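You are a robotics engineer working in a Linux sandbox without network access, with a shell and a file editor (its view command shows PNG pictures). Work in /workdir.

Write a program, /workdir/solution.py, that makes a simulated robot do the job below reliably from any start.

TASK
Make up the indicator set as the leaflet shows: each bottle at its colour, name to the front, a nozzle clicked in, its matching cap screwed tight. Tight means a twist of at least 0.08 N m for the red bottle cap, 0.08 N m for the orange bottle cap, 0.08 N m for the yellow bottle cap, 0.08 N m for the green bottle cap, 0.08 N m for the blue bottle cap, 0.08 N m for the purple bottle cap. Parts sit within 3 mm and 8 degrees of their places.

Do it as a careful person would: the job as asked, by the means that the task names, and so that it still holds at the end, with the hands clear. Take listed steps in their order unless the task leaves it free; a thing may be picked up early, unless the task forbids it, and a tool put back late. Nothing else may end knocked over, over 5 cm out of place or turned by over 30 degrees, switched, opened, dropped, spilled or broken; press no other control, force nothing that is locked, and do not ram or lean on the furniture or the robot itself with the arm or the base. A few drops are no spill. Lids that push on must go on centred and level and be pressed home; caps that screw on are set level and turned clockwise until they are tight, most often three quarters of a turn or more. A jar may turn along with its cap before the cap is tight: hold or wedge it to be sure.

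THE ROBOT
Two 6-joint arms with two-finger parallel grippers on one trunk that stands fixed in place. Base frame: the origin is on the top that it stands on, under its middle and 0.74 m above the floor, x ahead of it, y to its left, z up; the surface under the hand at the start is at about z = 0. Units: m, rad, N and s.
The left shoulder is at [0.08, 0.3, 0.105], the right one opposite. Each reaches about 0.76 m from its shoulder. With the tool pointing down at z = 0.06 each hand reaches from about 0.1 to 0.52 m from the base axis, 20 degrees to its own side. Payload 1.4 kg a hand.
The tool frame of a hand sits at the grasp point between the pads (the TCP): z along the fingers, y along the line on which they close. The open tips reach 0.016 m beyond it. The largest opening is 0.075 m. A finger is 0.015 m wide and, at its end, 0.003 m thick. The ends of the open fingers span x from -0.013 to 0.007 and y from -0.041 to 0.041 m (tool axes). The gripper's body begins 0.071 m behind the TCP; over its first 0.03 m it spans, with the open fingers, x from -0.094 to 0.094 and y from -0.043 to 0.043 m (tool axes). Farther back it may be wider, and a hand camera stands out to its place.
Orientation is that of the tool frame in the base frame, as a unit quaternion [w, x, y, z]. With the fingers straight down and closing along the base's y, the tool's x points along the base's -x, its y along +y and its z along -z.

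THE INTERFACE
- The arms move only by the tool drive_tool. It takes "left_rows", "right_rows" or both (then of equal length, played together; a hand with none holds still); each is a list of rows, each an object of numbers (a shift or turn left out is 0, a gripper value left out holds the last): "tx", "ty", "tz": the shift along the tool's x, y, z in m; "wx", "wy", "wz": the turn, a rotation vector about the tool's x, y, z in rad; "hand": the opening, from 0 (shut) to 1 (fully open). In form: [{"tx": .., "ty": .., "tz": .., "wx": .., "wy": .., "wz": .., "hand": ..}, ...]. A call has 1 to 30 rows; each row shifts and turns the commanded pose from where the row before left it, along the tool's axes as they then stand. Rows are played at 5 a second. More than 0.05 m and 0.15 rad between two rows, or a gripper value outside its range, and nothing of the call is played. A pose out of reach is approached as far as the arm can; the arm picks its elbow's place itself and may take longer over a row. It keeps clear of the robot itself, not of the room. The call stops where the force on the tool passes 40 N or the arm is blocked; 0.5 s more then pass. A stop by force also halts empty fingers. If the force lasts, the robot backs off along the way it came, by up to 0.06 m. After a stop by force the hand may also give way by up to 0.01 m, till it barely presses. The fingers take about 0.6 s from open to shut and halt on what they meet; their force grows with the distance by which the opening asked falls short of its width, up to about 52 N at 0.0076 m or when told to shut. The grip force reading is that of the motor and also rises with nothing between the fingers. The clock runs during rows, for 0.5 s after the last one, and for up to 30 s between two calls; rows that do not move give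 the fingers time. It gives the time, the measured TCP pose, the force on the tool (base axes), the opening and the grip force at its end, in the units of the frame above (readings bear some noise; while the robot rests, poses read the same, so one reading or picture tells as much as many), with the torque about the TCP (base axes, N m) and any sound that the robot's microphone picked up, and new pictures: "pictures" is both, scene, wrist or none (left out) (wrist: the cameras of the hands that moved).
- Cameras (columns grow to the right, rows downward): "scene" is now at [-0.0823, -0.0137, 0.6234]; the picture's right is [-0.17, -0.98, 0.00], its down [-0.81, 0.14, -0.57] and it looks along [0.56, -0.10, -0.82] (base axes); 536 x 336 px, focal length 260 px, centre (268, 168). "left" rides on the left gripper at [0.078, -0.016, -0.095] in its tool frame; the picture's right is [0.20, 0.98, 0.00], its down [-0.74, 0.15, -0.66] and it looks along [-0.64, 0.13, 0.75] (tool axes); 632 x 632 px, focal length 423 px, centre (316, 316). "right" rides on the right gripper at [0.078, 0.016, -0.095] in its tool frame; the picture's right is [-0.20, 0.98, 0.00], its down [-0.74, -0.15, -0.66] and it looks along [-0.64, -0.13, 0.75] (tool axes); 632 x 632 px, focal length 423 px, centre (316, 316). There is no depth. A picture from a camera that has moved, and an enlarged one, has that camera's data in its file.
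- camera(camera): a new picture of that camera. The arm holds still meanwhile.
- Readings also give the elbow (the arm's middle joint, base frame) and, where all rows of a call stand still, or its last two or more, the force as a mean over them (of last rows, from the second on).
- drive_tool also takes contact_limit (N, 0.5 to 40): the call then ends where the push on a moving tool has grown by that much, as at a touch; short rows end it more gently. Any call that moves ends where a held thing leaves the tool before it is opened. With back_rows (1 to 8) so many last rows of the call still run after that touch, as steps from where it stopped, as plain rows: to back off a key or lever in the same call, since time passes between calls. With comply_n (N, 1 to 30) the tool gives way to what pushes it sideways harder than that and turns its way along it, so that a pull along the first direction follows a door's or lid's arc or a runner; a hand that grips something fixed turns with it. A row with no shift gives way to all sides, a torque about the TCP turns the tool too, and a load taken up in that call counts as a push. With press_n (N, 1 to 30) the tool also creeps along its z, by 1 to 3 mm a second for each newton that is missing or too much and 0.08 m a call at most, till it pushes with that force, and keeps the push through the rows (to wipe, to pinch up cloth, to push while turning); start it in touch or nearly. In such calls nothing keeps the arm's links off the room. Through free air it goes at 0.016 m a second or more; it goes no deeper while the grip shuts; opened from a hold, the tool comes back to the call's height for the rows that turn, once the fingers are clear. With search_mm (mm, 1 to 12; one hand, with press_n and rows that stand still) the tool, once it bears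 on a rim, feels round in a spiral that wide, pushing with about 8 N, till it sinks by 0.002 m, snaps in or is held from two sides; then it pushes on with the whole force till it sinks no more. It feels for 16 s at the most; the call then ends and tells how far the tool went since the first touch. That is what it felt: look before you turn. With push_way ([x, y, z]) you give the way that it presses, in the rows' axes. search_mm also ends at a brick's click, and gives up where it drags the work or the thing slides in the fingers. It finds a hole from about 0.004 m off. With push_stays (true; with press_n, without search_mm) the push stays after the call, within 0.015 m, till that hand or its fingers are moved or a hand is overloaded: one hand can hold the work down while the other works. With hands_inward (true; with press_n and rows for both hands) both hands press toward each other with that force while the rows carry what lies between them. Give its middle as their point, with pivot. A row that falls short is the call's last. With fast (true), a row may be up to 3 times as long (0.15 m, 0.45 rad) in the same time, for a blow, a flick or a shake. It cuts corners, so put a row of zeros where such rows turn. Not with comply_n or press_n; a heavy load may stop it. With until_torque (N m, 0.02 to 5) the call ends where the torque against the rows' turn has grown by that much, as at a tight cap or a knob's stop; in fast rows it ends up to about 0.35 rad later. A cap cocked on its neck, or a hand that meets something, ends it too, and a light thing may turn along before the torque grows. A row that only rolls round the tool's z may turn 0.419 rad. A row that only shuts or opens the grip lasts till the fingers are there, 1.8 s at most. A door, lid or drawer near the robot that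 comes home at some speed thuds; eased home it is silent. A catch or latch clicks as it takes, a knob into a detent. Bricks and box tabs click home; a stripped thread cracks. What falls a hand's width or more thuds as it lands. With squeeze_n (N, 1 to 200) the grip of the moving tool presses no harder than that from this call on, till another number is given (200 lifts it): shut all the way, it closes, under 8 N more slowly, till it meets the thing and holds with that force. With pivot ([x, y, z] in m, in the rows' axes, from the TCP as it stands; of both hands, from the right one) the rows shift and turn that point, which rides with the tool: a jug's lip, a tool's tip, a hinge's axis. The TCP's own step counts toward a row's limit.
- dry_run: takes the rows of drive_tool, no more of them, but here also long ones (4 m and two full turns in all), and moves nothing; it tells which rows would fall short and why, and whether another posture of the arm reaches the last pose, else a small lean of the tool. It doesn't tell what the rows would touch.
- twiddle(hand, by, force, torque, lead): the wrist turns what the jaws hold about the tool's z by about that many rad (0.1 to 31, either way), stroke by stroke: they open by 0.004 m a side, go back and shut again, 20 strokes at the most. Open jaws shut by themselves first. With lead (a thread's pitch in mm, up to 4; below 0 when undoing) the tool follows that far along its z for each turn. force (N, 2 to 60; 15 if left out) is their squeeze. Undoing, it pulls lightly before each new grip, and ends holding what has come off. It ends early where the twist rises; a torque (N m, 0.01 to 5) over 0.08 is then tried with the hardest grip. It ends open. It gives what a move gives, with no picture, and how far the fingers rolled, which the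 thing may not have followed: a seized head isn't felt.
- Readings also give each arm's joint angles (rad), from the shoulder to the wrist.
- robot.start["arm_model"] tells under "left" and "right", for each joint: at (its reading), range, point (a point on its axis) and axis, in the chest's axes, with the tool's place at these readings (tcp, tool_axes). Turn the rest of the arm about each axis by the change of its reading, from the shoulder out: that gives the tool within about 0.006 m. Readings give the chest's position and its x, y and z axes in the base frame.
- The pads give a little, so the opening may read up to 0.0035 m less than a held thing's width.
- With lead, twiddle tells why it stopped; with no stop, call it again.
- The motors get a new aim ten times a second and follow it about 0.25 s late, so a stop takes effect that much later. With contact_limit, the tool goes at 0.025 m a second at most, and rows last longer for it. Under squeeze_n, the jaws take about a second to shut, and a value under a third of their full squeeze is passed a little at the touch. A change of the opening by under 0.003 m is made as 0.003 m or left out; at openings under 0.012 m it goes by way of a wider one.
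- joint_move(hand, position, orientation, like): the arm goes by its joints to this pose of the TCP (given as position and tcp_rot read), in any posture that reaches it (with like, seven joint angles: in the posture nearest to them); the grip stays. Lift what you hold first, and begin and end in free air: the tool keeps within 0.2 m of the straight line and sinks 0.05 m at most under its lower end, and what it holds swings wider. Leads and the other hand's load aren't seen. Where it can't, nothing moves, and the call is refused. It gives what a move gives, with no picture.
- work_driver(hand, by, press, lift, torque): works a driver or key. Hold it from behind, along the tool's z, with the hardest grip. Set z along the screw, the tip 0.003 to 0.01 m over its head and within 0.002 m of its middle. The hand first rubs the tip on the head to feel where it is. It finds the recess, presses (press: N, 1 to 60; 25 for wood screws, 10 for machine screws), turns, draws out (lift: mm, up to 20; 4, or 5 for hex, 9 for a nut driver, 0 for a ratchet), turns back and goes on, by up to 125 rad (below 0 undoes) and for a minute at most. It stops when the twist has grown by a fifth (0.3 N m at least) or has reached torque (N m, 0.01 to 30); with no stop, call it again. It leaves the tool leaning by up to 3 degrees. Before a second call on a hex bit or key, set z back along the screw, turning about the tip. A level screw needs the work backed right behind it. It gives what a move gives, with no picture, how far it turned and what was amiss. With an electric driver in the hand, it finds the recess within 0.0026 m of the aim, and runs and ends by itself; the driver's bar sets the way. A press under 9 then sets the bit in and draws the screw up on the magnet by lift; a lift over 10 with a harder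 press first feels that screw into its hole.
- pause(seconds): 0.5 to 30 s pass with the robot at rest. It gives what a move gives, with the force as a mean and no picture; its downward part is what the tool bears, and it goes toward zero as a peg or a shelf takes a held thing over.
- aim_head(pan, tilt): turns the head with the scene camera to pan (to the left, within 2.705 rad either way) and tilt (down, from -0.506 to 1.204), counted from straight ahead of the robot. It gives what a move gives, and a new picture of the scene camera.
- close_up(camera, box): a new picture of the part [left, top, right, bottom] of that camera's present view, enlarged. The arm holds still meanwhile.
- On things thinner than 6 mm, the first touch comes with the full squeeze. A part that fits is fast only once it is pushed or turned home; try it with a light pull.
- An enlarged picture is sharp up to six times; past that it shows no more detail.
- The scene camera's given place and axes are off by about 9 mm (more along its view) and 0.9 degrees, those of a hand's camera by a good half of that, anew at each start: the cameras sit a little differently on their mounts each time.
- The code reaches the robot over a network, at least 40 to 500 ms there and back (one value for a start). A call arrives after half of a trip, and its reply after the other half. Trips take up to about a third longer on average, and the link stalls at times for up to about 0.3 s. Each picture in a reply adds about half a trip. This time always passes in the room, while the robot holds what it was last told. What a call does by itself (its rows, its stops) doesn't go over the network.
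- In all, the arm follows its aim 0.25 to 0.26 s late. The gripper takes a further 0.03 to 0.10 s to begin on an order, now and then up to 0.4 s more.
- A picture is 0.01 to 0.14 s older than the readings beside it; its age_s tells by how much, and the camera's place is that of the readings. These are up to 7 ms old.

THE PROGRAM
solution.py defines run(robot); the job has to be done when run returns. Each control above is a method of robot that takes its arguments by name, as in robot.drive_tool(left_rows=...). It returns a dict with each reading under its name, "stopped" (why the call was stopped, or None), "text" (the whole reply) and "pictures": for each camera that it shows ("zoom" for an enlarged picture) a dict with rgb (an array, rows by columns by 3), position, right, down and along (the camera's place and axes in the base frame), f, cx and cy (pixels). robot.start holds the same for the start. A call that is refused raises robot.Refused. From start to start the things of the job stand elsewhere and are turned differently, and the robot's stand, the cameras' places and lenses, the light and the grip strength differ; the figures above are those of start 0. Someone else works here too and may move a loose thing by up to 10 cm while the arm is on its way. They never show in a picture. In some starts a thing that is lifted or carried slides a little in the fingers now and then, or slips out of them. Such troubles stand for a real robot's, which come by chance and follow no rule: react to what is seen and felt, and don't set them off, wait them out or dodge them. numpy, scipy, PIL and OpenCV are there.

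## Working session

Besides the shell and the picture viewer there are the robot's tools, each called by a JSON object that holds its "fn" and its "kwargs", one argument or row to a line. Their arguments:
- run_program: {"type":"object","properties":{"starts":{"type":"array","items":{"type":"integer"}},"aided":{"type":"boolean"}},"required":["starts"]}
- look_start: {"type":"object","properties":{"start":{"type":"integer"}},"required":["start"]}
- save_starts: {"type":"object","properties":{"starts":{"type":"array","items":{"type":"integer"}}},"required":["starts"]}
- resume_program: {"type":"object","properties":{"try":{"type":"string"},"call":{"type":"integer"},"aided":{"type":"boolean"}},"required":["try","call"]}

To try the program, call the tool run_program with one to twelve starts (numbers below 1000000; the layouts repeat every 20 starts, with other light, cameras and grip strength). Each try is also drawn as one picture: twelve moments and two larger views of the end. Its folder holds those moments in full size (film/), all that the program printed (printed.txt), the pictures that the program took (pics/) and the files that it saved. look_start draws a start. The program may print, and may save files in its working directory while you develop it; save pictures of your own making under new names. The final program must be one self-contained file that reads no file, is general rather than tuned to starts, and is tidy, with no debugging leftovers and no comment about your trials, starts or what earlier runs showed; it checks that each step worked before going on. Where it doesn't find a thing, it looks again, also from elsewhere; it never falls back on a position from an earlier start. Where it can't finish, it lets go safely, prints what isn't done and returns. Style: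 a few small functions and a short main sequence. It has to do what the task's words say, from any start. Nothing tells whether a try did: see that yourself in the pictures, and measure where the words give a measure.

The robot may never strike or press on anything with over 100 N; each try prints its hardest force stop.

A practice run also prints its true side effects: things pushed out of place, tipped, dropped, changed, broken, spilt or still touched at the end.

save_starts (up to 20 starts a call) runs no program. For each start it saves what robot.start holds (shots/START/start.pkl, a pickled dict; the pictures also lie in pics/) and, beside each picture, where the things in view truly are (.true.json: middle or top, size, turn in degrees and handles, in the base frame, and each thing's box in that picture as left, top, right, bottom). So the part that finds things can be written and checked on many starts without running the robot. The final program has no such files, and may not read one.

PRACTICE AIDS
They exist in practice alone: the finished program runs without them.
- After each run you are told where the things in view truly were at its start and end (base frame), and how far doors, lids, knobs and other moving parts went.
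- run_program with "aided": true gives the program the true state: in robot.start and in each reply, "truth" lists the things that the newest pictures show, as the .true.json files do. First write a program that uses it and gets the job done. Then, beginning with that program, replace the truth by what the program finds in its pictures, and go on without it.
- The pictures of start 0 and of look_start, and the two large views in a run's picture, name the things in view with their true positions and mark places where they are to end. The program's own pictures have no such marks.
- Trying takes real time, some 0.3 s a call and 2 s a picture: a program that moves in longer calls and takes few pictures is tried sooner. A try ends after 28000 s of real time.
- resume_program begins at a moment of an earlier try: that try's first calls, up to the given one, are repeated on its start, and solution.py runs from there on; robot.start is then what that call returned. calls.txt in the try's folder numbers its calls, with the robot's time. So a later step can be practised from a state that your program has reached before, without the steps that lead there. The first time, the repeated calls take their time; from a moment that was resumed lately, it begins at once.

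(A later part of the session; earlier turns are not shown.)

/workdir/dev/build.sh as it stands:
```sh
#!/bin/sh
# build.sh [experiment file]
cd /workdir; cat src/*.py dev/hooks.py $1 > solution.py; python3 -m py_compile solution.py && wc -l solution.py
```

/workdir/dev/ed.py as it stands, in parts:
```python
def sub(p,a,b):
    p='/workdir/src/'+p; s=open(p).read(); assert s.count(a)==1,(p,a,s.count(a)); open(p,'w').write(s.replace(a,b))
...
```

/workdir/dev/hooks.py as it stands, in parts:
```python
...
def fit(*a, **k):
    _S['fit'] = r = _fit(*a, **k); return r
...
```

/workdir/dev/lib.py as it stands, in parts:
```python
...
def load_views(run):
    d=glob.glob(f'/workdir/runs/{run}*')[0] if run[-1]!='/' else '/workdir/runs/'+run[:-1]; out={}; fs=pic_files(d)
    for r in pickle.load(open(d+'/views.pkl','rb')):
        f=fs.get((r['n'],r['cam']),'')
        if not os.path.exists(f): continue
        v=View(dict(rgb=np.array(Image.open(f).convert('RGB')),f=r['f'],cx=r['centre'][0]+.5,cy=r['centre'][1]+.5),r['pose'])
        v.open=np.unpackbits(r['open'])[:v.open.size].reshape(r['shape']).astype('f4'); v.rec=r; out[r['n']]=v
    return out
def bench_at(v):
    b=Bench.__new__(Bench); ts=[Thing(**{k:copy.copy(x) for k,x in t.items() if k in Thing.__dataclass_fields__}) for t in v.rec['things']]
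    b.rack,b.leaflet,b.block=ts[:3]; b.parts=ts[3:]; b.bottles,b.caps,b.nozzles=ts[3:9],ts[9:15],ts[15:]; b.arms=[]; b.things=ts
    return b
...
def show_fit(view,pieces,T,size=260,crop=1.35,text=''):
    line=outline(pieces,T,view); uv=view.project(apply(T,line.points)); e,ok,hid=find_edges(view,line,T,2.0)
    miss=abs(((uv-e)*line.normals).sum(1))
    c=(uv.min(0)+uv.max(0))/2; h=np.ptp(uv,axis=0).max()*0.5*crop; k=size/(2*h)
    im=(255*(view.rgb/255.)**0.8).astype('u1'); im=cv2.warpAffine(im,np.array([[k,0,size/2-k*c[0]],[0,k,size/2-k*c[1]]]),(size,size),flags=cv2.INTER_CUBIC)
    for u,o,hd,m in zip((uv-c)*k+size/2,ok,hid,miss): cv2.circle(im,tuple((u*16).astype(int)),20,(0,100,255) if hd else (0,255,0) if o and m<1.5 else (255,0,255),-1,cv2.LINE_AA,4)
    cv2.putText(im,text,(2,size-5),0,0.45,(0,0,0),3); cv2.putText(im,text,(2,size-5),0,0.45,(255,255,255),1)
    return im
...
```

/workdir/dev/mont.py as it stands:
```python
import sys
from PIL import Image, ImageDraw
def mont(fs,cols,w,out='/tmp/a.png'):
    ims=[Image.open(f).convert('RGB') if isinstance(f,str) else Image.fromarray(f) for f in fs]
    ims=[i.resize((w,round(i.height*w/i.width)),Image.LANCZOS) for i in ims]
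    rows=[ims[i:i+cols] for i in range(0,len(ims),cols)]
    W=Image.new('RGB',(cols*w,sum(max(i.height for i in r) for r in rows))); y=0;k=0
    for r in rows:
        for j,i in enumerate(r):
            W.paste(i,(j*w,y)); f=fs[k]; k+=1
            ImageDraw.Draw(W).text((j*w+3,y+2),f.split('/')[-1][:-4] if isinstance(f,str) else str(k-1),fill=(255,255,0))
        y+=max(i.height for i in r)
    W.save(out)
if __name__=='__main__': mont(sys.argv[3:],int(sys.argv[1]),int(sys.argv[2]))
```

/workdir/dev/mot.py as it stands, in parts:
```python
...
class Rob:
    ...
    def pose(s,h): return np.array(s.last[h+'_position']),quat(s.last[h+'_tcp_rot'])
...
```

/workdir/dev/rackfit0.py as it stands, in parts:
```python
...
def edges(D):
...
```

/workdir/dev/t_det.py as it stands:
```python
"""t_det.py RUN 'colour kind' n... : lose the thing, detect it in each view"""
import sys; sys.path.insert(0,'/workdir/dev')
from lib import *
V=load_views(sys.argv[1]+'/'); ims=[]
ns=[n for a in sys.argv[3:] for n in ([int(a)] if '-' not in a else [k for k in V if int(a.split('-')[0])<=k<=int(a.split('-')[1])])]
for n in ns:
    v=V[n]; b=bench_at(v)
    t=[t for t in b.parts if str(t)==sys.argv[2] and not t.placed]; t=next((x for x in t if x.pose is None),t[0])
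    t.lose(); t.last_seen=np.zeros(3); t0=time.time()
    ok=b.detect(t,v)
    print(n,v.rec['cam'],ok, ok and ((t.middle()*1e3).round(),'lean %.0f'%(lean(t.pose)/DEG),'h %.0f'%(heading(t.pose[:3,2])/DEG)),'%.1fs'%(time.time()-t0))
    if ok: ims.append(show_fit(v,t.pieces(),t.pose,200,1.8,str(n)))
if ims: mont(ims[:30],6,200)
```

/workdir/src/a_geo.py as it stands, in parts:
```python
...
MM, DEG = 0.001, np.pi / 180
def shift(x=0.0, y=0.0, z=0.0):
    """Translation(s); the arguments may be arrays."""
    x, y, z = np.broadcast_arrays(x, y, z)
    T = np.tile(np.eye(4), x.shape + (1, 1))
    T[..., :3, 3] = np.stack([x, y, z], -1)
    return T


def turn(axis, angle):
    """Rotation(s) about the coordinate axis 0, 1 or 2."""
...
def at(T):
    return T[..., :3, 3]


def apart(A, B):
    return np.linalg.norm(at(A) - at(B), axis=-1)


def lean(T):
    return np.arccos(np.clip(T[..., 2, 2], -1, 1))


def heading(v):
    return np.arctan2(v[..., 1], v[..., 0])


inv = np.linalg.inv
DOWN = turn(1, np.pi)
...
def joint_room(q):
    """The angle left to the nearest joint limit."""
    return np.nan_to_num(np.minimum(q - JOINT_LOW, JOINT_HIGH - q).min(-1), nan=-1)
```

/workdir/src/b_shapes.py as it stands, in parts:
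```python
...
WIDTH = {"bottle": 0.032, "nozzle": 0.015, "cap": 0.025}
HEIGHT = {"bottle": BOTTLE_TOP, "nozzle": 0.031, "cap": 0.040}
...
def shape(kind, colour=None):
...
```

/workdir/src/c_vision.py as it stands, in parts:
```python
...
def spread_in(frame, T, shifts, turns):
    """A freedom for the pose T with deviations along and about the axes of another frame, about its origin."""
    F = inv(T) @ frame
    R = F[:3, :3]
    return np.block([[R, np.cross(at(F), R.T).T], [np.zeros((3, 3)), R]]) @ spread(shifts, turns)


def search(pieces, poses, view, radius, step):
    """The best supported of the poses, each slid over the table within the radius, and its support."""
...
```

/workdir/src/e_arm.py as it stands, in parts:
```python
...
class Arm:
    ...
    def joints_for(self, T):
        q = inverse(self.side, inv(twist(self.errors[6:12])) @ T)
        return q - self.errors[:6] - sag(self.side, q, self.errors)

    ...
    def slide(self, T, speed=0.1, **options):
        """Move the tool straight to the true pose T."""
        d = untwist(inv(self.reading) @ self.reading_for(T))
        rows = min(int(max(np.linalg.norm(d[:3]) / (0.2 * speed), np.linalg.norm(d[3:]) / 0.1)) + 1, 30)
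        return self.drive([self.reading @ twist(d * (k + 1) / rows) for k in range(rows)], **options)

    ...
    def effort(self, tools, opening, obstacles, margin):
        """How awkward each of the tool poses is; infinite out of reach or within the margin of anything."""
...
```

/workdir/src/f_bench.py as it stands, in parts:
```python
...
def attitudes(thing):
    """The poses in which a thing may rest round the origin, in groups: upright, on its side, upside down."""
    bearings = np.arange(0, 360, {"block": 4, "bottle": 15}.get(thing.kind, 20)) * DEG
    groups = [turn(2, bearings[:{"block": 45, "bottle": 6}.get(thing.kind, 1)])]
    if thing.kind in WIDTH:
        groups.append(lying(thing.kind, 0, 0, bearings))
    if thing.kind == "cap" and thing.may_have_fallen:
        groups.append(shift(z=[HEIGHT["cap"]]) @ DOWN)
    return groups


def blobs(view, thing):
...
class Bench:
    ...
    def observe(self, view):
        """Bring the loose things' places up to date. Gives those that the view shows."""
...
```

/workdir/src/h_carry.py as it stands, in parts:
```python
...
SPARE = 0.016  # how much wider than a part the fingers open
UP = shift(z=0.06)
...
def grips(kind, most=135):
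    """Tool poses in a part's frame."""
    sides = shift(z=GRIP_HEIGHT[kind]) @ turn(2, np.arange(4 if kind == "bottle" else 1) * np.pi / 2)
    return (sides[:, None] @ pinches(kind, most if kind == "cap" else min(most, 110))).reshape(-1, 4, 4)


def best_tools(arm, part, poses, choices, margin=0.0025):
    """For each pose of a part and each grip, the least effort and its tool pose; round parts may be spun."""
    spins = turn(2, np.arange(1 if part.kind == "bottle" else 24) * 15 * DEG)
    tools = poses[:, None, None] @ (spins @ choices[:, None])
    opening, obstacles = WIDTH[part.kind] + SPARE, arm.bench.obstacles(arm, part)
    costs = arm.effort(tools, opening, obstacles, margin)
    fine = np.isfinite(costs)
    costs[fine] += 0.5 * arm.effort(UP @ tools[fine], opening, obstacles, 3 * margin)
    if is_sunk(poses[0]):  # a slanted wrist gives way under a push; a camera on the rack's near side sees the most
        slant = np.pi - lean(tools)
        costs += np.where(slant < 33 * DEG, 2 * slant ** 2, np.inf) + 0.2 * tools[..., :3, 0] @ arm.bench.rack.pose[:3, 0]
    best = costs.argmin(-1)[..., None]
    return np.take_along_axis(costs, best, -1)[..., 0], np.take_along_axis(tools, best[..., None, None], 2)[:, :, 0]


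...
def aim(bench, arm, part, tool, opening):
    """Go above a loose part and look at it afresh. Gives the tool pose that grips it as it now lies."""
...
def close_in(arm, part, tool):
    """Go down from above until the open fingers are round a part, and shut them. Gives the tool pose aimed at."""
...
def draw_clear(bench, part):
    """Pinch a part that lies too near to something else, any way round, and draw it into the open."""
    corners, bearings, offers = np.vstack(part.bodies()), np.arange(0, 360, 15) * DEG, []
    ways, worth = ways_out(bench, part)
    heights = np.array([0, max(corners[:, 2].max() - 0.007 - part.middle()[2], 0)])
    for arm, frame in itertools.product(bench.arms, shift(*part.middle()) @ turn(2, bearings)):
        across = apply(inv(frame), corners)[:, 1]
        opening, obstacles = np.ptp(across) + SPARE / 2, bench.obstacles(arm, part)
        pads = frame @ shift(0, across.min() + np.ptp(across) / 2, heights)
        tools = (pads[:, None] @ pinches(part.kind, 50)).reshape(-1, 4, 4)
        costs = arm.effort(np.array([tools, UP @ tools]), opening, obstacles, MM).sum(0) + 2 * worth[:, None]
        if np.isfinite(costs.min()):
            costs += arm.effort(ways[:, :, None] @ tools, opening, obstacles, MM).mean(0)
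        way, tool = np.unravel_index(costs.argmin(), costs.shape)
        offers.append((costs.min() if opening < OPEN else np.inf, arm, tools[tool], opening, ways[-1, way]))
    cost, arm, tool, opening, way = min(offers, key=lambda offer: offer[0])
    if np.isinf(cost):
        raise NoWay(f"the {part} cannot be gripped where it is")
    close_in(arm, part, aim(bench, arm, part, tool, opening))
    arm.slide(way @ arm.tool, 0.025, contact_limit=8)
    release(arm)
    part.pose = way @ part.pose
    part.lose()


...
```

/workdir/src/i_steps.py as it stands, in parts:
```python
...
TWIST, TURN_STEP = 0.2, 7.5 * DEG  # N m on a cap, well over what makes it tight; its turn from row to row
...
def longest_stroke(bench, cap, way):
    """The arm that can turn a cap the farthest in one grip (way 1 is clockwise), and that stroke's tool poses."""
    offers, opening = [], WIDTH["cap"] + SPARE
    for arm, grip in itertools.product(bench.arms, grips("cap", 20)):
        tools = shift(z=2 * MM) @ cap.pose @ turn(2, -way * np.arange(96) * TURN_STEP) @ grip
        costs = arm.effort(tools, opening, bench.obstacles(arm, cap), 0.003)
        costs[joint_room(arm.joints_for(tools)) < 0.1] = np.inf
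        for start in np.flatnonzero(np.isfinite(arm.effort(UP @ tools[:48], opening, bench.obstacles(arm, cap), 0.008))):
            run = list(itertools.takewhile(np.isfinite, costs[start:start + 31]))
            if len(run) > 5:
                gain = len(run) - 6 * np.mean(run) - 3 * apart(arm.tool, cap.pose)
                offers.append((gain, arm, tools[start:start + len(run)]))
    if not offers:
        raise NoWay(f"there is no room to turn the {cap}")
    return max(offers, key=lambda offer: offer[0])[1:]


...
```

View /tmp/a.png

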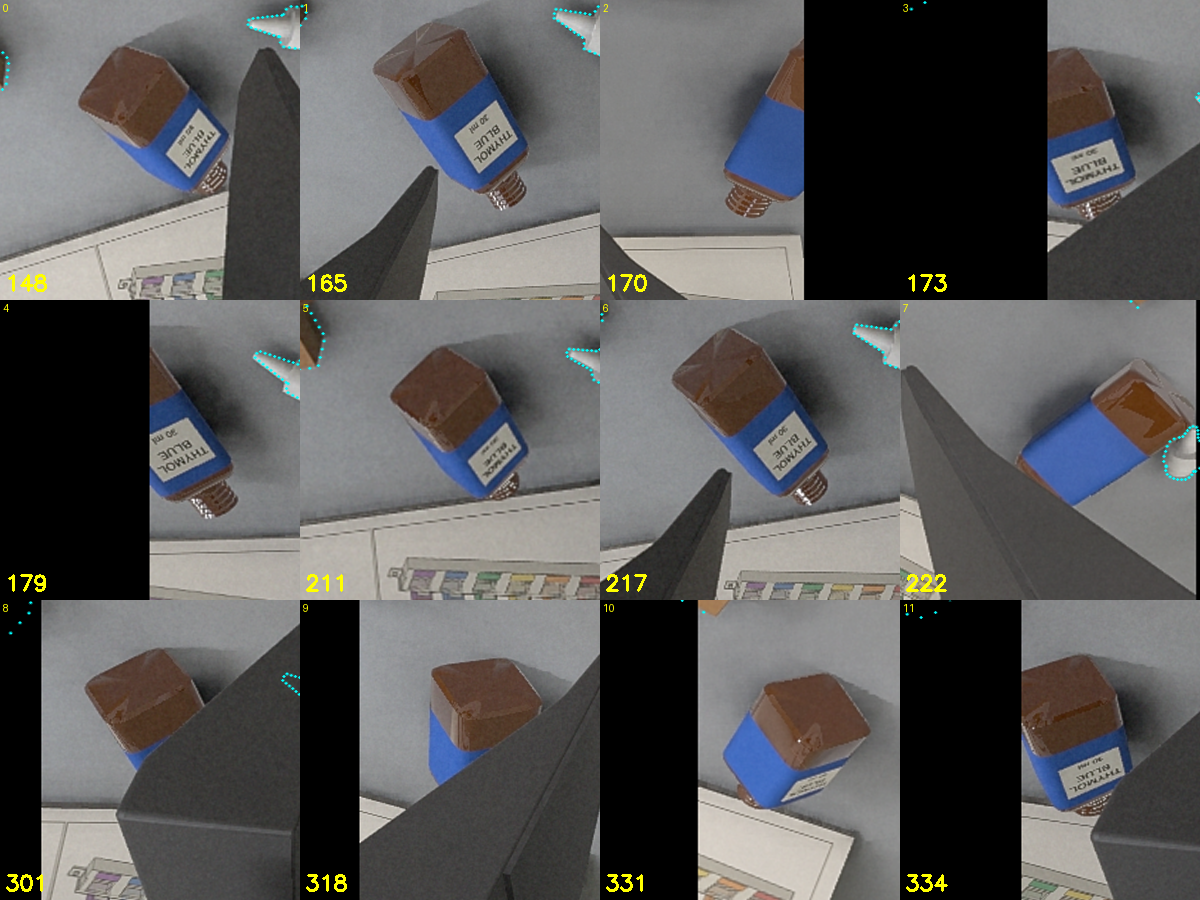

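```bash
cd /workdir && grep -o '"name": "blue bottle"[^}]*}' -r runs/028_start13/*.txt | head -3; ls runs/028_start13 | head -30; cat > /tmp/f1.py <<'E'
import sys; sys.path.insert(0,'/workdir/dev')
from lib import *
V=load_views('028_start13/')
vs=[V[n] for n in (165,217,211,331,148)]
pieces=shape('bottle','blue')
res=[]
for lean_ in (90,100,110,120,135,150,180):
  for roll in (0,45):
    poses=[shift(.431,.076,.02+ (lean_-90)/90*0.018)@turn(2,b*DEG)@turn(1,lean_*DEG)@turn(2,roll*DEG)@shift(z=-0.038) for b in range(0,360,10)]
    T,s=search(pieces,poses,vs[0],0.024,0.004)
    f=fit(pieces,T,vs,spread_in(shift(*at(T@shift(z=.038))),T,[8,8,8],[15,15,15]),8*MM)
    f=fit(pieces,f.pose,vs,spread_in(shift(*at(T@shift(z=.038))),f.pose,[8,8,8],[15,15,15]),5*MM)
    print(lean_,roll,round(s,2),round(f.score,2),(at(f.pose@shift(z=.038))*1e3).round(),lean(f.pose)/DEG,heading(f.pose[:3,2])/DEG,f.pose[2,:3]); res.append(f)
f=max(res,key=lambda f:f.score)
mont([show_fit(v,pieces,f.pose,240,1.5) for v in vs],5,240)
E
python3 /tmp/f1.py
```

```text
calls.txt
film
film.png
log.txt
pics
printed.txt
replies.pkl
snap_fit_nozzle0.pkl
snap_fit_nozzle1.pkl
snap_fit_nozzle2.pkl
snap_fit_nozzle3.pkl
snap_fit_nozzle5.pkl
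snap_get_ready.pkl
snap_rack_bottle0.pkl
snap_rack_bottle1.pkl
snap_rack_bottle2.pkl
snap_rack_bottle3.pkl
snap_rack_bottle5.pkl
snap_screw_cap0.pkl
snap_screw_cap1.pkl
snap_screw_cap3.pkl
snap_screw_cap5.pkl
solution.py
views.pkl
90 0 0.62 0.33 [425.  88.  19.] 90.0014455265455 2.629402415661638 [-0.9736 -0.2281 -0.    ]
90 45 0.69 0.79 [424.  88.  20.] 90.9708580095638 3.0432144576550577 [-0.7065  0.7075 -0.0169]
100 0 0.54 0.44 [423.  90.  20.] 95.12607436550874 6.540884721301655 [-0.9391 -0.3318 -0.0893]
100 45 0.58 0.79 [424.  88.  20.] 90.96913078835668 3.0437767300205825 [-0.7064  0.7076 -0.0169]
110 0 0.64 0.42 [428.  91.  21.] 106.13354971738183 -1.9793409236426693 [-0.906  -0.3192 -0.2779]
110 45 0.77 0.48 [423.  90.  23.] 104.98420316211771 -7.281416972977476 [-0.7101  0.655  -0.2586]
120 0 0.66 0.31 [427.  90.  27.] 115.5064704480617 -8.663525154618874 [-0.8976  0.0946 -0.4306]
120 45 0.77 0.48 [424.  92.  26.] 118.98247001871904 -22.257826391910633 [-0.6938  0.5328 -0.4845]
135 0 0.64 0.18 [430.  96.  27.] 132.31785769538848 -30.355827729627627 [-0.7394 -0.0101 -0.6732]
135 45 0.73 0.37 [422.  95.  29.] 135.8397166851671 -23.59918566383119 [-0.3955  0.5735 -0.7174]
150 0 0.66 0.26 [411.  91.  28.] 151.1165168684596 -115.1021547094865 [-0.4712 -0.106  -0.8756]
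150 45 0.6 0.26 [407.  96.  34.] 148.51029652184843 -131.95995705757537 [-0.3427  0.3942 -0.8527]
180 0 0.49 0.13 [423.  93.  42.] 179.32338257169064 57.81073520088601 [-0.0092  0.0074 -0.9999]
180 45 0.44 0.14 [423.  94.  42.] 178.29711810567838 6.5658186189284145 [-0.0285 -0.0084 -0.9996]
```

```bash
cd /workdir && cp -r src /tmp/src_old8 && cat dev/ed.py && cat > /tmp/e5.py <<'E'
exec(open('/workdir/dev/ed.py').read())
sub('f_bench','''    """The poses in which a thing may rest round the origin, in groups: upright, on its side, upside down."""''',
'''    """The poses in which a thing may rest round the origin, in groups: upright, on its side and, after a fall,
    a cap upside down or a bottle on one of its blunt edges."""''')
sub('f_bench','''        groups.append(shift(z=[HEIGHT["cap"]]) @ DOWN)
''','''        groups.append(shift(z=[HEIGHT["cap"]]) @ DOWN)
    if thing.kind == "bottle" and thing.may_have_fallen:
        groups.append(shift(z=0.0045) @ groups[1] @ turn(2, np.pi / 4))
''')
sub('h_carry','''    close_in(arm, part, aim(bench, arm, part, tool, opening))
    arm.slide(way @ arm.tool, 0.025, contact_limit=8)
''','''    close_in(arm, part, aim(bench, arm, part, tool, opening))
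    if part.kind == "bottle" and abs(part.pose[2, :2]).min() > 0.5:  # on an edge; let go askew, it tips onto a face
        way = way @ part.pose @ turn(2, 18 * DEG) @ inv(part.pose)
    arm.slide(way @ arm.tool, 0.025, contact_limit=8)
''')
sub('h_carry','''        costs += np.where(slant < 33 * DEG, 2 * slant ** 2, np.inf) + 0.2 * tools[..., :3, 0] @ arm.bench.rack.pose[:3, 0]
''','''        costs += np.where(slant < 33 * DEG, 2 * slant ** 2, np.inf)
        costs += 0.2 * tools[..., :3, 0] @ arm.bench.rack.pose[:3, 0]
''')
sub('i_steps','''    offers, opening = [], WIDTH["cap"] + SPARE
    for arm, grip in itertools.product(bench.arms, grips("cap", 20)):
        tools = shift(z=2 * MM) @ cap.pose @ turn(2, -way * np.arange(96) * TURN_STEP) @ grip
        costs = arm.effort(tools, opening, bench.obstacles(arm, cap), 0.003)
        costs[joint_room(arm.joints_for(tools)) < 0.1] = np.inf
        for start in np.flatnonzero(np.isfinite(arm.effort(UP @ tools[:48], opening, bench.obstacles(arm, cap), 0.008))):
''','''    offers, opening = [], WIDTH["cap"] + SPARE
    for arm, grip in itertools.product(bench.arms, grips("cap", 20)):
        obstacles = bench.obstacles(arm, cap)
        tools = shift(z=2 * MM) @ cap.pose @ turn(2, -way * np.arange(96) * TURN_STEP) @ grip
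        costs = arm.effort(tools, opening, obstacles, 0.003)
        costs[joint_room(arm.joints_for(tools)) < 0.1] = np.inf
        for start in np.flatnonzero(np.isfinite(arm.effort(UP @ tools[:48], opening, obstacles, 0.008))):
''')
E
python3 /tmp/e5.py; awk 'length>120' src/*.py; python3 dev/t_det.py 028_start13 'blue bottle' 146-340 | grep -v False
```

```text
def sub(p,a,b):
    p='/workdir/src/'+p; s=open(p).read(); assert s.count(a)==1,(p,a,s.count(a)); open(p,'w').write(s.replace(a,b))
def between(p,a,b,new):
    "replace from the start of a up to the start of b"
    p='/workdir/src/'+p; s=open(p).read(); assert s.count(a)==1,(p,a,s.count(a)); i=s.index(a); j=s.index(b,i+1) if b else len(s); open(p,'w').write(s[:i]+new+s[j:])
        costs += np.where(slant < 33 * DEG, 2 * slant ** 2, np.inf) + 0.2 * tools[..., :3, 0] @ arm.bench.rack.pose[:3, 0]
        for start in np.flatnonzero(np.isfinite(arm.effort(UP @ tools[:48], opening, bench.obstacles(arm, cap), 0.008))):Traceback (most recent call last):
  File "/tmp/e5.py", line 2, in <module>
    sub('f_bench','''    """The poses in which a thing may rest round the origin, in groups: upright, on its side, upside down."""''',
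    ~~~^^^^^^^^^^^^^^^^^^^^^^^^^^^^^^^^^^^^^^^^^^^^^^^^^^^^^^^^^^^^^^^^^^^^^^^^^^^^^^^^^^^^^^^^^^^^^^^^^^^^^^^^^^^^^^^^^^^^^^^^^^^^^^^
    '''    """The poses in which a thing may rest round the origin, in groups: upright, on its side and, after a fall,
    ^^^^^^^^^^^^^^^^^^^^^^^^^^^^^^^^^^^^^^^^^^^^^^^^^^^^^^^^^^^^^^^^^^^^^^^^^^^^^^^^^^^^^^^^^^^^^^^^^^^^^^^^^^^^^^^^^^
        a cap upside down or a bottle on one of its blunt edges."""''')
        ^^^^^^^^^^^^^^^^^^^^^^^^^^^^^^^^^^^^^^^^^^^^^^^^^^^^^^^^^^^^^^^
  File "<string>", line 2, in sub
FileNotFoundError: [Errno 2] No such file or directory: '/workdir/src/f_bench'
```

```bash
cd /workdir && sed -i "s/sub('\([a-z_]*\)',/sub('\1.py',/" /tmp/e5.py && python3 /tmp/e5.py; awk 'length>120' src/*.py; python3 dev/t_det.py 028_start13 'blue bottle' 146-340 | grep -v False
```

```text
148 left True (array([424.,  88.,  20.]), 'lean 90', 'h 4') 0.4s
150 left True (array([424.,  88.,  20.]), 'lean 90', 'h 3') 0.4s
152 zoom True (array([425.,  89.,  20.]), 'lean 90', 'h 4') 0.4s
154 zoom True (array([425.,  89.,  20.]), 'lean 90', 'h 4') 0.3s
159 left True (array([425.,  88.,  20.]), 'lean 90', 'h 4') 0.4s
165 left True (array([424.,  88.,  20.]), 'lean 90', 'h 3') 0.4s
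170 right True (array([424.,  89.,  20.]), 'lean 92', 'h 5') 0.4s
176 right True (array([424.,  88.,  20.]), 'lean 90', 'h 3') 0.5s
179 left True (array([424.,  88.,  20.]), 'lean 90', 'h 2') 0.4s
214 right True (array([424.,  88.,  20.]), 'lean 90', 'h 3') 0.7s
217 left True (array([424.,  89.,  20.]), 'lean 90', 'h 4') 0.5s
219 left True (array([425.,  88.,  20.]), 'lean 90', 'h 3') 0.5s
222 right True (array([424.,  87.,  20.]), 'lean 90', 'h 3') 0.5s
228 right True (array([425.,  89.,  20.]), 'lean 90', 'h 2') 0.8s
297 zoom True (array([425.,  89.,  20.]), 'lean 90', 'h 3') 0.4s
299 left True (array([423.,  89.,  20.]), 'lean 90', 'h 3') 0.5s
316 zoom True (array([425.,  89.,  20.]), 'lean 90', 'h 3') 0.4s
328 left True (array([424.,  88.,  20.]), 'lean 90', 'h 3') 0.4s
```

```bash
cd /workdir && (python3 dev/t_det.py 027_start9 'orange bottle' 86-135 | grep -v False; echo; python3 dev/t_det.py 027_start12 'orange cap' 677-700 810-880 | grep -v False; echo; python3 dev/t_det.py 027_start9 'red cap' 1036-1075 | grep -v False) 2>&1 | cut -c1-110; cat dev/t_reg.py; grep -n "level" dev/fake2.py
```

```text
86 right True (array([279., -16.,  38.]), 'lean 94', 'h -84') 0.7s
88 right True (array([278., -16.,  38.]), 'lean 93', 'h -84') 0.8s
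90 zoom True (array([279., -15.,  38.]), 'lean 90', 'h -87') 1.2s
91 zoom True (array([279., -15.,  38.]), 'lean 90', 'h -87') 1.1s
92 zoom True (array([279., -15.,  38.]), 'lean 90', 'h -87') 0.5s
93 zoom True (array([279., -14.,  38.]), 'lean 93', 'h -84') 0.6s
97 left True (array([278., -14.,  38.]), 'lean 93', 'h -84') 1.0s
100 right True (array([278., -16.,  38.]), 'lean 93', 'h -84') 1.3s
103 left True (array([278., -14.,  38.]), 'lean 93', 'h -85') 0.8s
106 right True (array([278., -17.,  38.]), 'lean 93', 'h -85') 0.7s

677 right True (array([ 369., -131.,   36.]), 'lean 0', 'h 0') 0.4s
679 right True (array([ 369., -131.,   36.]), 'lean 0', 'h 0') 0.4s
681 zoom True (array([ 371., -132.,   36.]), 'lean 0', 'h 0') 0.3s
683 right True (array([ 369., -131.,   36.]), 'lean 0', 'h 0') 0.4s
692 right True (array([ 381., -141.,   28.]), 'lean 90', 'h -39') 0.4s
814 right True (array([ 325., -107.,   36.]), 'lean 0', 'h 0') 0.4s
817 right True (array([ 326., -105.,   36.]), 'lean 0', 'h 0') 0.3s
819 right True (array([ 326., -105.,   36.]), 'lean 0', 'h 0') 0.3s
821 zoom True (array([ 327., -107.,   36.]), 'lean 0', 'h 0') 0.3s
823 right True (array([ 326., -106.,   36.]), 'lean 0', 'h 0') 0.3s
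874 right True (array([ 326., -106.,   36.]), 'lean 0', 'h 0') 0.5s

1039 right True (array([ 221., -384.,   20.]), 'lean 180', 'h 3') 0.3s
1041 right True (array([ 221., -384.,   20.]), 'lean 180', 'h 3') 0.2s
1050 right True (array([ 223., -386.,   20.]), 'lean 180', 'h 1') 0.3s
1053 left True (array([ 222., -389.,   20.]), 'lean 180', 'h 0') 0.3s
1056 right True (array([ 221., -384.,   20.]), 'lean 180', 'h -0') 0.2s
"""t_reg.py RUN stride: lose each loose part in each view (as fallen), detect it again"""
import sys; sys.path.insert(0,'/workdir/dev')
from lib import *
import collections
V=load_views(sys.argv[1]+'/'); ims=[]; C=collections.Counter(); cpu=collections.Counter()
for n in list(V)[14::int(sys.argv[2])]:
    v=V[n]; b=bench_at(v)
    if any(t.pose is None for t in b.things): continue
    loose=[t for t in b.parts if not t.placed and (v.rec['load'] is None or t is not b.things[v.rec['load']])]
    loose=[t for t in loose if t.kind!='nozzle']+sorted([t for t in loose if t.kind=='nozzle'],key=lambda t:standing(t.pose))[:1]
    for t0 in loose:
        b=bench_at(v); t=b.things[[i for i,x in enumerate(b.things) if x.pose is t0.pose or (x.kind==t0.kind and np.array_equal(x.pose,t0.pose))][0]]
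        if v.rec['load'] is not None: b.things[v.rec['load']].placed=True
        T=t.pose; t.lose(); c=time.time()
        ok=b.detect(t,v); cpu[t.kind]+=time.time()-c
        if not ok: C[t.kind,'none']+=1; continue
        d=np.linalg.norm(t.middle()-t.middle(T)); a=np.arccos(np.clip(T[:3,2]@t.pose[:3,2],-1,1))/DEG
        if d<0.012 and a<40: C[t.kind,'ok']+=1; continue
        C[t.kind,'wrong']+=1; print(n,v.rec['cam'],t,'was',(t.middle(T)*1e3).round(),round(lean(T)/DEG),'now',(t.middle()*1e3).round(),round(lean(t.pose)/DEG),'axis',round(a),'ppm',round(v.pixels_per_m(t.pose)))
        ims.append(show_fit(v,t.pieces(),t.pose,200,2.2,f'{n} {t}'))
print(sorted(C.items()),dict(cpu))
if ims: mont(ims[:30],6,200); os.rename('/tmp/a.png',f'/tmp/reg_{sys.argv[1]}.png')
10:            if g>lo and b.level(p.middle(T),0.01)==0: return T
```

```bash
cd /workdir && time python3 dev/t_reg.py 026_start42 3 2>&1 | tail -30 | cut -c1-200
```

```text
570 right green cap was [ 285. -511.   20.] 0 now [ 283. -502.   12.] 88 axis 88 ppm 844
[(('bottle', 'none'), 11), (('bottle', 'ok'), 6), (('cap', 'none'), 106), (('cap', 'ok'), 12), (('cap', 'wrong'), 1), (('nozzle', 'none'), 12), (('nozzle', 'ok'), 2)] {'bottle': 6.341298580169678, 'ca
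real	0m42.896s
user	0m42.428s
sys	0m0.776s
```

```bash
cd /workdir && sed -i 's/b.level(p.middle(T),0.01)==0/max(b.tops(p.middle(T),0.01))==0/' dev/fake2.py && cat > /tmp/f2.py <<'E'
import sys; sys.path.insert(0,'/workdir/dev')
from lib import *
for d in sorted(glob.glob('/workdir/runs/02[3-8]_*')+glob.glob('/workdir/runs/01[567]_*')):
    r=os.path.basename(d)
    try: V=load_views(r+'/')
    except Exception as e: print(r,'noviews'); continue
    zs=[n for n in V if V[n].rec['cam']=='zoom'][:6]
    if len(zs)<6 or zs[0]>30: print(r,'skip'); continue
    b=bench_at(V[zs[0]]); b.block.pose=None
    for t in b.parts: t.pose=None; t.last_seen=None
    for n in zs: b.observe(V[n])
    late=[V[n] for n in V if n>60][0]; ref=bench_at(late)
    print(r,'block',None if b.block.pose is None else round(apart(b.block.pose,ref.block.pose)*1e3,1) if ref.block.pose is not None else 'noref', 'missing',[str(t) for t in b.parts if t.pose is None],flush=True)
E
time python3 /tmp/f2.py
```

```text
Traceback (most recent call last):
  File "/tmp/f2.py", line 12, in <module>
    late=[V[n] for n in V if n>60][0]; ref=bench_at(late)
         ~~~~~~~~~~~~~~~~~~~~~~~~~^^^
IndexError: list index out of range

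real	0m11.635s
user	0m11.476s
sys	0m0.342s
```

```bash
cd /workdir && time python3 dev/fake.py 2 10 2>&1 | tail -20 | cut -c1-220
```

```text
2 | rL20>20+ oL0>0+ yL10>10+ gL10>10+ bL0>0+ bR0>0+ pL0>0+ pR0>0+ | nL0>0 nL10>10t BLOCK[18. 32.] nR0t>0- nR30t>46+ nR10t>10 nR10>10 nR0>0 nR0>0 | rR0t>0- rL40t>35+ rL0t>0/L31s0 oR10t>10/L31s0 yR0t>0/R31s0 gR0t>0/R31s0 b
10 | rL10>10+ oL0>0+ yL10>10+ gL0>0+ gR0>0+ bL0>0+ bR0>0+ pL0>0+ pR0>0+ | nR0t>0- nR30t>45+ nL0t>0t BLOCK[ -1. -36.] nL0t>0- nL35t>40+ nL10t>10 nR0>0 nR0>0 nR0>0 nR10>10 | rR10t>10/L31s0 oR10t>10/R31s0 draw yR0t>0/R31s0 
real	0m49.774s
user	0m49.517s
sys	0m1.381s
```

```bash
cd /workdir && sed -i 's/late=\[V\[n\] for n in V if n>60\]\[0\]/late=([V[n] for n in V if n>60]+[V[max(V)]])[0]/' /tmp/f2.py && time python3 /tmp/f2.py
```

```text
015_start0 block noref missing ['red cap', 'yellow cap', 'green cap', 'purple cap']
015_start1 block noref missing ['red cap', 'orange cap', 'green cap']
015_start2 block noref missing ['red cap', 'orange cap', 'green cap']
015_start3 block noref missing ['red cap', 'orange cap', 'green cap', 'purple cap']
016_start10 block noref missing ['red cap', 'green cap', 'blue cap', 'nozzle']
016_start11 block noref missing ['yellow bottle', 'green bottle']
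016_start4 block noref missing ['orange bottle', 'red cap', 'orange cap', 'green cap']
016_start5 block noref missing ['red bottle', 'yellow bottle']
016_start6 block noref missing ['yellow bottle', 'green cap']
016_start7 block noref missing ['yellow bottle', 'red cap', 'green cap']
016_start8 block noref missing ['orange bottle', 'blue bottle', 'red cap', 'orange cap', 'green cap', 'purple cap']
016_start9 block noref missing ['red cap', 'green cap', 'blue cap', 'purple cap']
017_start12 block noref missing ['red cap', 'green cap']
017_start13 block noref missing ['yellow bottle', 'green bottle', 'orange cap', 'blue cap']
017_start14 block noref missing ['blue bottle', 'red cap']
017_start15 block noref missing ['red cap', 'green cap']
017_start16 block noref missing ['red cap', 'yellow cap', 'green cap', 'blue cap']
017_start17 block noref missing ['red cap', 'orange cap', 'green cap', 'blue cap']
017_start18 block noref missing ['yellow bottle', 'green bottle', 'blue bottle']
017_start19 block noref missing ['red cap']
023_start24 block 0.6 missing ['red cap', 'green cap']
023_start27 block 0.0 missing ['red cap', 'green cap']
024_start27 skip
025_start22 block 2.7 missing ['red cap', 'orange cap', 'green cap']
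025_start30 block 0.0 missing ['red cap', 'green cap', 'blue cap', 'nozzle']
025_start36 block 0.0 missing ['red cap', 'orange cap', 'green cap', 'blue cap']
025_start39 block 0.2 missing ['red cap', 'green cap']
026_start42 block 0.0 missing ['red cap', 'orange cap', 'green cap', 'blue cap']
026_start44 block 0.6 missing ['red cap', 'orange cap', 'green cap', 'blue cap']
026_start50 block 0.3 missing ['red cap', 'green cap', 'blue cap']
026_start59 block 0.0 missing ['blue bottle', 'red cap']
027_start12 block 0.0 missing ['red cap', 'green cap']bash:  9913 Killed                     python3 /tmp/f2.py

real	5m58.847s
user	5m16.165s
sys	0m17.728s
```

```bash
cd /workdir && sh dev/build.sh
```

```text
1943 solution.py
```

{"fn": "run_program", "kwargs": {
  "starts": [60,63,65,66,68,71]
}}

```text
start 60: the program ran to its end; ended at 1425 s after 676 calls; force stops 0; side effects: none; picture: runs/029_start60/film.png
truly, at the start (base frame, m): red dropper bottle middle [0.351, 0.166, 0.038], turned -161.0 degrees; orange dropper bottle middle [0.151, 0.127, 0.038], turned -91.0 degrees; yellow dropper bottle middle [0.416, 0.215, 0.038], turned -77.0 degrees; green dropper bottle middle [0.165, 0.272, 0.038], turned -65.0 degrees; blue dropper bottle middle [0.467, 0.047, 0.038], turned -82.0 degrees; purple dropper bottle middle [0.284, 0.093, 0.038], turned -66.0 degrees; red bottle cap middle [0.176, -0.466, 0.02], turned -98.0 degrees; dropper nozzle middle [0.324, -0.323, 0.024], turned -93.0 degrees; purple bottle cap middle [0.369, -0.417, 0.013], turned 86.0 degrees; leaflet middle [0.516, -0.205, 0.133], turned -93.0 degrees; nozzle block middle [0.33, -0.21, 0.008], turned -93.0 degrees
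truly, at the end (base frame, m): red dropper bottle middle [0.23, -0.017, 0.043], turned -88.0 degrees; orange dropper bottle middle [0.23, -0.075, 0.043], turned -88.0 degrees; yellow dropper bottle middle [0.23, -0.133, 0.043], turned -90.0 degrees; green dropper bottle middle [0.23, -0.191, 0.043], turned -88.0 degrees; blue dropper bottle middle [0.23, -0.249, 0.043], turned -89.0 degrees; purple dropper bottle middle [0.23, -0.307, 0.043], turned -88.0 degrees; dropper nozzle middle [0.23, -0.249, 0.089], turned -106.0 degrees; red bottle cap middle [0.23, -0.017, 0.089], turned -37.0 degrees; dropper nozzle middle [0.23, -0.307, 0.089], turned -121.0 degrees; orange bottle cap middle [0.23, -0.075, 0.089], turned -38.0 degrees; dropper nozzle middle [0.23, -0.075, 0.089], turned -103.0 degrees; yellow bottle cap middle [0.14, -0.32, 0.02], turned -95.0 degrees; dropper nozzle middle [0.23, -0.017, 0.089], turned -119.0 degrees; green bottle cap middle [0.23, -0.191, 0.089], turned -116.0 degrees; dropper nozzle middle [0.23, -0.191, 0.089], turned -71.0 degrees; blue bottle cap middle [0.23, -0.249, 0.089], turned -77.0 degrees
Trouble at yellow: the yellow cap cannot be gripped where it is.
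Trouble at yellow: the yellow cap cannot be gripped where it is.
Trouble at yellow: the yellow cap cannot be gripped where it is.
Trouble at yellow: the yellow cap cannot be gripped where it is.
Trouble at yellow: the yellow cap cannot be gripped where it is.
Trouble at yellow: the yellow cap cannot be gripped where it is.
Trouble at yellow: the yellow cap cannot be gripped where it is.
Trouble at yellow: the yellow cap cannot be gripped where it is.
Trouble at yellow: the yellow cap cannot be gripped where it is.
Trouble at yellow: the yellow cap cannot be gripped where it is.
Not done: yellow cap.
calls 676 clock 1425.0 real 2258 cpu 122

start 63: the program ran to its end; ended at 1942 s after 936 calls; force stops 0; side effects: none; picture: runs/029_start63/film.png
truly, at the start (base frame, m): red dropper bottle middle [0.367, 0.215, 0.038], turned -99.0 degrees; orange dropper bottle middle [0.248, 0.148, 0.038], turned 143.0 degrees; yellow dropper bottle middle [0.451, 0.322, 0.038], turned -64.0 degrees; green dropper bottle middle [0.182, 0.239, 0.038], turned -88.0 degrees; blue dropper bottle middle [0.51, 0.08, 0.038], turned 134.0 degrees; purple dropper bottle middle [0.363, 0.109, 0.038], turned -68.0 degrees; dropper nozzle middle [0.4, 0.053, 0.008], turned 165.0 degrees; orange bottle cap middle [0.392, -0.451, 0.013], turned 121.0 degrees; yellow bottle cap middle [0.232, -0.308, 0.02], turned -106.0 degrees; dropper nozzle middle [0.409, -0.176, 0.024], turned -91.0 degrees; green bottle cap middle [0.47, -0.506, 0.02], turned -116.0 degrees; dropper nozzle middle [0.409, -0.221, 0.024], turned -91.0 degrees; blue bottle cap middle [0.303, -0.41, 0.013], turned -173.0 degrees; dropper nozzle middle [0.408, -0.266, 0.024], turned -91.0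 degrees; purple bottle cap middle [0.421, -0.343, 0.02], turned -115.0 degrees; leaflet middle [0.562, -0.238, 0.133], turned -87.0 degrees
truly, at the end (base frame, m): red dropper bottle middle [0.28, 0.033, 0.043], turned -90.0 degrees; orange dropper bottle middle [0.28, -0.025, 0.043], turned -89.0 degrees; yellow dropper bottle middle [0.28, -0.083, 0.043], turned -90.0 degrees; green dropper bottle middle [0.28, -0.141, 0.043], turned -88.0 degrees; blue dropper bottle middle [0.28, -0.199, 0.043], turned -88.0 degrees; purple dropper bottle middle [0.28, -0.257, 0.043], turned -88.0 degrees; dropper nozzle middle [0.28, 0.033, 0.089], turned 97.0 degrees; red bottle cap middle [0.28, 0.033, 0.089], turned 71.0 degrees; dropper nozzle middle [0.28, -0.199, 0.089], turned -60.0 degrees; orange bottle cap middle [0.28, -0.025, 0.089], turned 86.0 degrees; dropper nozzle middle [0.28, -0.083, 0.089], turned -33.0 degrees; yellow bottle cap middle [0.28, -0.083, 0.089], turned -48.0 degrees; dropper nozzle middle [0.28, -0.025, 0.089], turned -56.0 degrees; green bottle cap middle [0.28, -0.141, 0.089], turned -23.0 degrees; dropper nozzle middle [0.28, -0.257, 0.088], turned 75.0 degrees; blue bottle cap middle [0.28, -0.199, 0.089], turned -57.0 degrees
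Trouble at orange: the nozzle has not clicked in.
Trouble at blue: the nozzle is not in its place.
Trouble at purple: the nozzle is not where it was.
Trouble at orange: the nozzle has not clicked in.
Trouble at purple: the nozzle is not where it was.
The indicator set is made up.
calls 936 clock 1942.4 real 3131 cpu 207

start 65: the program ran to its end; ended at 1506 s after 764 calls; force stops 0; side effects: none; picture: runs/029_start65/film.png
truly, at the start (base frame, m): red dropper bottle middle [0.453, 0.331, 0.038], turned -72.0 degrees; orange dropper bottle middle [0.194, 0.173, 0.038], turned -63.0 degrees; green dropper bottle middle [0.216, 0.347, 0.038], turned -49.0 degrees; blue dropper bottle middle [0.376, 0.157, 0.038], turned -85.0 degrees; purple dropper bottle middle [0.418, 0.236, 0.038], turned -66.0 degrees; red bottle cap middle [0.27, -0.391, 0.02], turned -61.0 degrees; orange bottle cap middle [0.496, -0.278, 0.013], turned -120.0 degrees; yellow bottle cap middle [0.205, -0.29, 0.02], turned -110.0 degrees; green bottle cap middle [0.4, -0.37, 0.02], turned -82.0 degrees; blue bottle cap middle [0.252, -0.332, 0.02], turned -69.0 degrees; dropper nozzle middle [0.41, -0.168, 0.007], turned -123.0 degrees; purple bottle cap middle [0.353, -0.251, 0.013], turned 97.0 degrees; nozzle block middle [0.417, -0.017, 0.008], turned -89.0 degrees; leaflet middle [0.584, 0.053, 0.133], turned -99.0 degrees; blue test lead middle [0.25, -0.684, 0.003]
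truly, at the end (base frame, m): red dropper bottle middle [0.28, 0.133, 0.043], turned -88.0 degrees; orange dropper bottle middle [0.28, 0.075, 0.043], turned -88.0 degrees; yellow dropper bottle middle [0.28, 0.017, 0.043], turned -90.0 degrees; green dropper bottle middle [0.28, -0.041, 0.043], turned -89.0 degrees; blue dropper bottle middle [0.28, -0.099, 0.043], turned -88.0 degrees; purple dropper bottle middle [0.28, -0.157, 0.043], turned -89.0 degrees; dropper nozzle middle [0.28, 0.133, 0.089], turned -85.0 degrees; red bottle cap middle [0.28, 0.133, 0.089], turned 38.0 degrees; dropper nozzle middle [0.28, 0.075, 0.089], turned -104.0 degrees; orange bottle cap middle [0.28, 0.075, 0.089], turned 96.0 degrees; dropper nozzle middle [0.28, 0.017, 0.089], turned -125.0 degrees; yellow bottle cap middle [0.28, 0.017, 0.089], turned -93.0 degrees; dropper nozzle middle [0.28, -0.099, 0.089], turned 16.0 degrees; green bottle cap middle [0.28, -0.041, 0.089], turned -67.0 degrees; dropper nozzle middle [0.28, -0.041, 0.089], turned -73.0 degrees; blue bottle cap middle [0.28, -0.099, 0.089], turned -29.0 degrees
Trouble at yellow: the nozzle is not where it was.
Trouble at green: the nozzle is not where it was.
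Trouble at yellow: the nozzle has slipped out of the fingers.
The indicator set is made up.
calls 764 clock 1505.4 real 2471 cpu 101

start 66: the program ran to its end; ended at 1449 s after 760 calls; force stops 0; side effects: none; picture: runs/029_start66/film.png
truly, at the start (base frame, m): red dropper bottle middle [0.482, 0.264, 0.038], turned -52.0 degrees; orange dropper bottle middle [0.331, 0.195, 0.038], turned -155.0 degrees; yellow dropper bottle middle [0.39, 0.368, 0.038], turned 65.0 degrees; green dropper bottle middle [0.424, 0.281, 0.038], turned -77.0 degrees; blue dropper bottle middle [0.396, 0.189, 0.038], turned -26.0 degrees; purple dropper bottle middle [0.324, 0.257, 0.038], turned -94.0 degrees; red bottle cap middle [0.248, -0.382, 0.02], turned -122.0 degrees; yellow bottle cap middle [0.331, -0.31, 0.02], turned -59.0 degrees; green bottle cap middle [0.385, -0.459, 0.02], turned -85.0 degrees; blue bottle cap middle [0.333, -0.366, 0.02], turned -70.0 degrees; dropper nozzle middle [0.394, -0.246, 0.008], turned -4.0 degrees; purple bottle cap middle [0.38, -0.316, 0.013], turned -99.0 degrees; nozzle block middle [0.348, 0.017, 0.008], turned -90.0 degrees; leaflet middle [0.571, -0.015, 0.133], turned -82.0 degrees
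truly, at the end (base frame, m): red dropper bottle middle [0.28, 0.083, 0.043], turned -90.0 degrees; orange dropper bottle middle [0.28, 0.025, 0.043], turned -88.0 degrees; yellow dropper bottle middle [0.28, -0.033, 0.043], turned -89.0 degrees; green dropper bottle middle [0.28, -0.091, 0.043], turned -88.0 degrees; blue dropper bottle middle [0.28, -0.149, 0.043], turned -89.0 degrees; purple dropper bottle middle [0.28, -0.207, 0.043], turned -92.0 degrees; dropper nozzle middle [0.28, 0.083, 0.089], turned -89.0 degrees; red bottle cap middle [0.28, 0.083, 0.089], turned -45.0 degrees; dropper nozzle middle [0.281, 0.024, 0.089], turned -40.0 degrees; orange bottle cap middle [0.28, 0.025, 0.089], turned -103.0 degrees; dropper nozzle middle [0.28, -0.207, 0.088], turned -128.0 degrees; yellow bottle cap middle [0.28, -0.033, 0.089], turned -33.0 degrees; dropper nozzle middle [0.28, -0.091, 0.089], turned -102.0 degrees; green bottle cap middle [0.28, -0.091, 0.089], turned -38.0 degrees; dropper nozzle middle [0.28, -0.149, 0.089], turned -73.0 degrees; blue bottle cap middle [0.28, -0.149, 0.089], turned -45.0 degrees
Trouble at yellow: the nozzle lies otherwise than it seemed.
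The indicator set is made up.
calls 760 clock 1449.0 real 2313 cpu 101

start 68: the program ran to its end; ended at 1458 s after 756 calls; force stops 1, the hardest at 40 N; side effects: none; picture: runs/029_start68/film.png
truly, at the start (base frame, m): red dropper bottle middle [0.505, 0.169, 0.038], turned -69.0 degrees; orange dropper bottle middle [0.193, 0.09, 0.038], turned -114.0 degrees; yellow dropper bottle middle [0.274, 0.393, 0.038], turned -97.0 degrees; green dropper bottle middle [0.202, 0.322, 0.038], turned -67.0 degrees; blue dropper bottle middle [0.369, 0.248, 0.038], turned -104.0 degrees; purple dropper bottle middle [0.229, 0.244, 0.038], turned -102.0 degrees; orange bottle cap middle [0.431, -0.408, 0.02], turned -97.0 degrees; yellow bottle cap middle [0.21, -0.328, 0.02], turned -120.0 degrees; blue bottle cap middle [0.283, -0.305, 0.02], turned -110.0 degrees; dropper nozzle middle [0.401, -0.222, 0.008], turned 15.0 degrees; purple bottle cap middle [0.428, -0.322, 0.02], turned -77.0 degrees; leaflet middle [0.582, -0.16, 0.133], turned -93.0 degrees; nozzle block middle [0.333, -0.07, 0.008], turned -89.0 degrees
truly, at the end (base frame, m): red dropper bottle middle [0.28, 0.083, 0.043], turned -90.0 degrees; orange dropper bottle middle [0.28, 0.025, 0.043], turned -91.0 degrees; yellow dropper bottle middle [0.28, -0.033, 0.043], turned -88.0 degrees; green dropper bottle middle [0.28, -0.091, 0.043], turned -88.0 degrees; blue dropper bottle middle [0.28, -0.149, 0.043], turned -88.0 degrees; purple dropper bottle middle [0.28, -0.207, 0.043], turned -88.0 degrees; dropper nozzle middle [0.28, 0.025, 0.089], turned 4.0 degrees; red bottle cap middle [0.28, 0.083, 0.089], turned 25.0 degrees; dropper nozzle middle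 [0.28, -0.207, 0.089], turned -70.0 degrees; orange bottle cap middle [0.28, 0.025, 0.089], turned -125.0 degrees; dropper nozzle middle [0.28, -0.149, 0.089], turned -89.0 degrees; yellow bottle cap middle [0.28, -0.033, 0.089], turned -73.0 degrees; dropper nozzle middle [0.28, -0.091, 0.089], turned -74.0 degrees; green bottle cap middle [0.28, -0.091, 0.089], turned -6.0 degrees; dropper nozzle middle [0.28, -0.033, 0.089], turned -118.0 degrees; blue bottle cap middle [0.28, -0.149, 0.089], turned -93.0 degrees
Trouble at red: the nozzle is not in its place.
Trouble at purple: the fingers have met something on their way to the purple cap.
Trouble at purple: the fingers have met something on their way to the purple cap.
Trouble at purple: the fingers have met something on their way to the purple cap.
The indicator set is made up.
calls 756 clock 1457.7 real 2420 cpu 108

start 71: the program ran to its end; ended at 1506 s after 759 calls; force stops 0; side effects: none; picture: runs/029_start71/film.png
truly, at the start (base frame, m): red dropper bottle middle [0.329, 0.333, 0.038], turned -117.0 degrees; orange dropper bottle middle [0.271, 0.239, 0.038], turned -19.0 degrees; yellow dropper bottle middle [0.301, 0.444, 0.038], turned 63.0 degrees; blue dropper bottle middle [0.353, 0.223, 0.038], turned -69.0 degrees; purple dropper bottle middle [0.154, 0.215, 0.038], turned -109.0 degrees; dropper nozzle middle [0.372, 0.162, 0.024], turned -96.0 degrees; orange bottle cap middle [0.253, -0.389, 0.013], turned -3.0 degrees; yellow bottle cap middle [0.228, -0.282, 0.013], turned 104.0 degrees; green bottle cap middle [0.321, -0.378, 0.02], turned -120.0 degrees; blue bottle cap middle [0.175, -0.253, 0.02], turned -61.0 degrees; purple bottle cap middle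 [0.335, -0.271, 0.02], turned -64.0 degrees; nozzle block middle [0.361, 0.05, 0.008], turned -96.0 degrees; leaflet middle [0.52, -0.003, 0.133], turned -93.0 degrees
truly, at the end (base frame, m): red dropper bottle middle [0.23, 0.133, 0.043], turned -91.0 degrees; orange dropper bottle middle [0.23, 0.075, 0.043], turned -89.0 degrees; yellow dropper bottle middle [0.23, 0.017, 0.043], turned -90.0 degrees; green dropper bottle middle [0.23, -0.041, 0.043], turned -90.0 degrees; blue dropper bottle middle [0.23, -0.099, 0.043], turned -91.0 degrees; purple dropper bottle middle [0.23, -0.157, 0.043], turned -89.0 degrees; dropper nozzle middle [0.23, 0.017, 0.089], turned -121.0 degrees; red bottle cap middle [0.23, 0.133, 0.089], turned -137.0 degrees; dropper nozzle middle [0.23, 0.075, 0.089], turned -118.0 degrees; orange bottle cap middle [0.23, 0.075, 0.089], turned -20.0 degrees; dropper nozzle middle [0.229, 0.133, 0.089], turned -90.0 degrees; yellow bottle cap middle [0.23, 0.017, 0.089], turned 151.0 degrees; dropper nozzle middle [0.23, -0.157, 0.089], turned -107.0 degrees; green bottle cap middle [0.23, -0.041, 0.089], turned -74.0 degrees; dropper nozzle middle [0.23, -0.042, 0.089], turned -96.0 degrees; blue bottle cap middle [0.23, -0.099, 0.089], turned -17.0 degrees
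Trouble at blue: the blue bottle is not where it was.
Trouble at purple: the purple bottle is not where it was.
The indicator set is made up.
calls 759 clock 1506.0 real 2454 cpu 119
```

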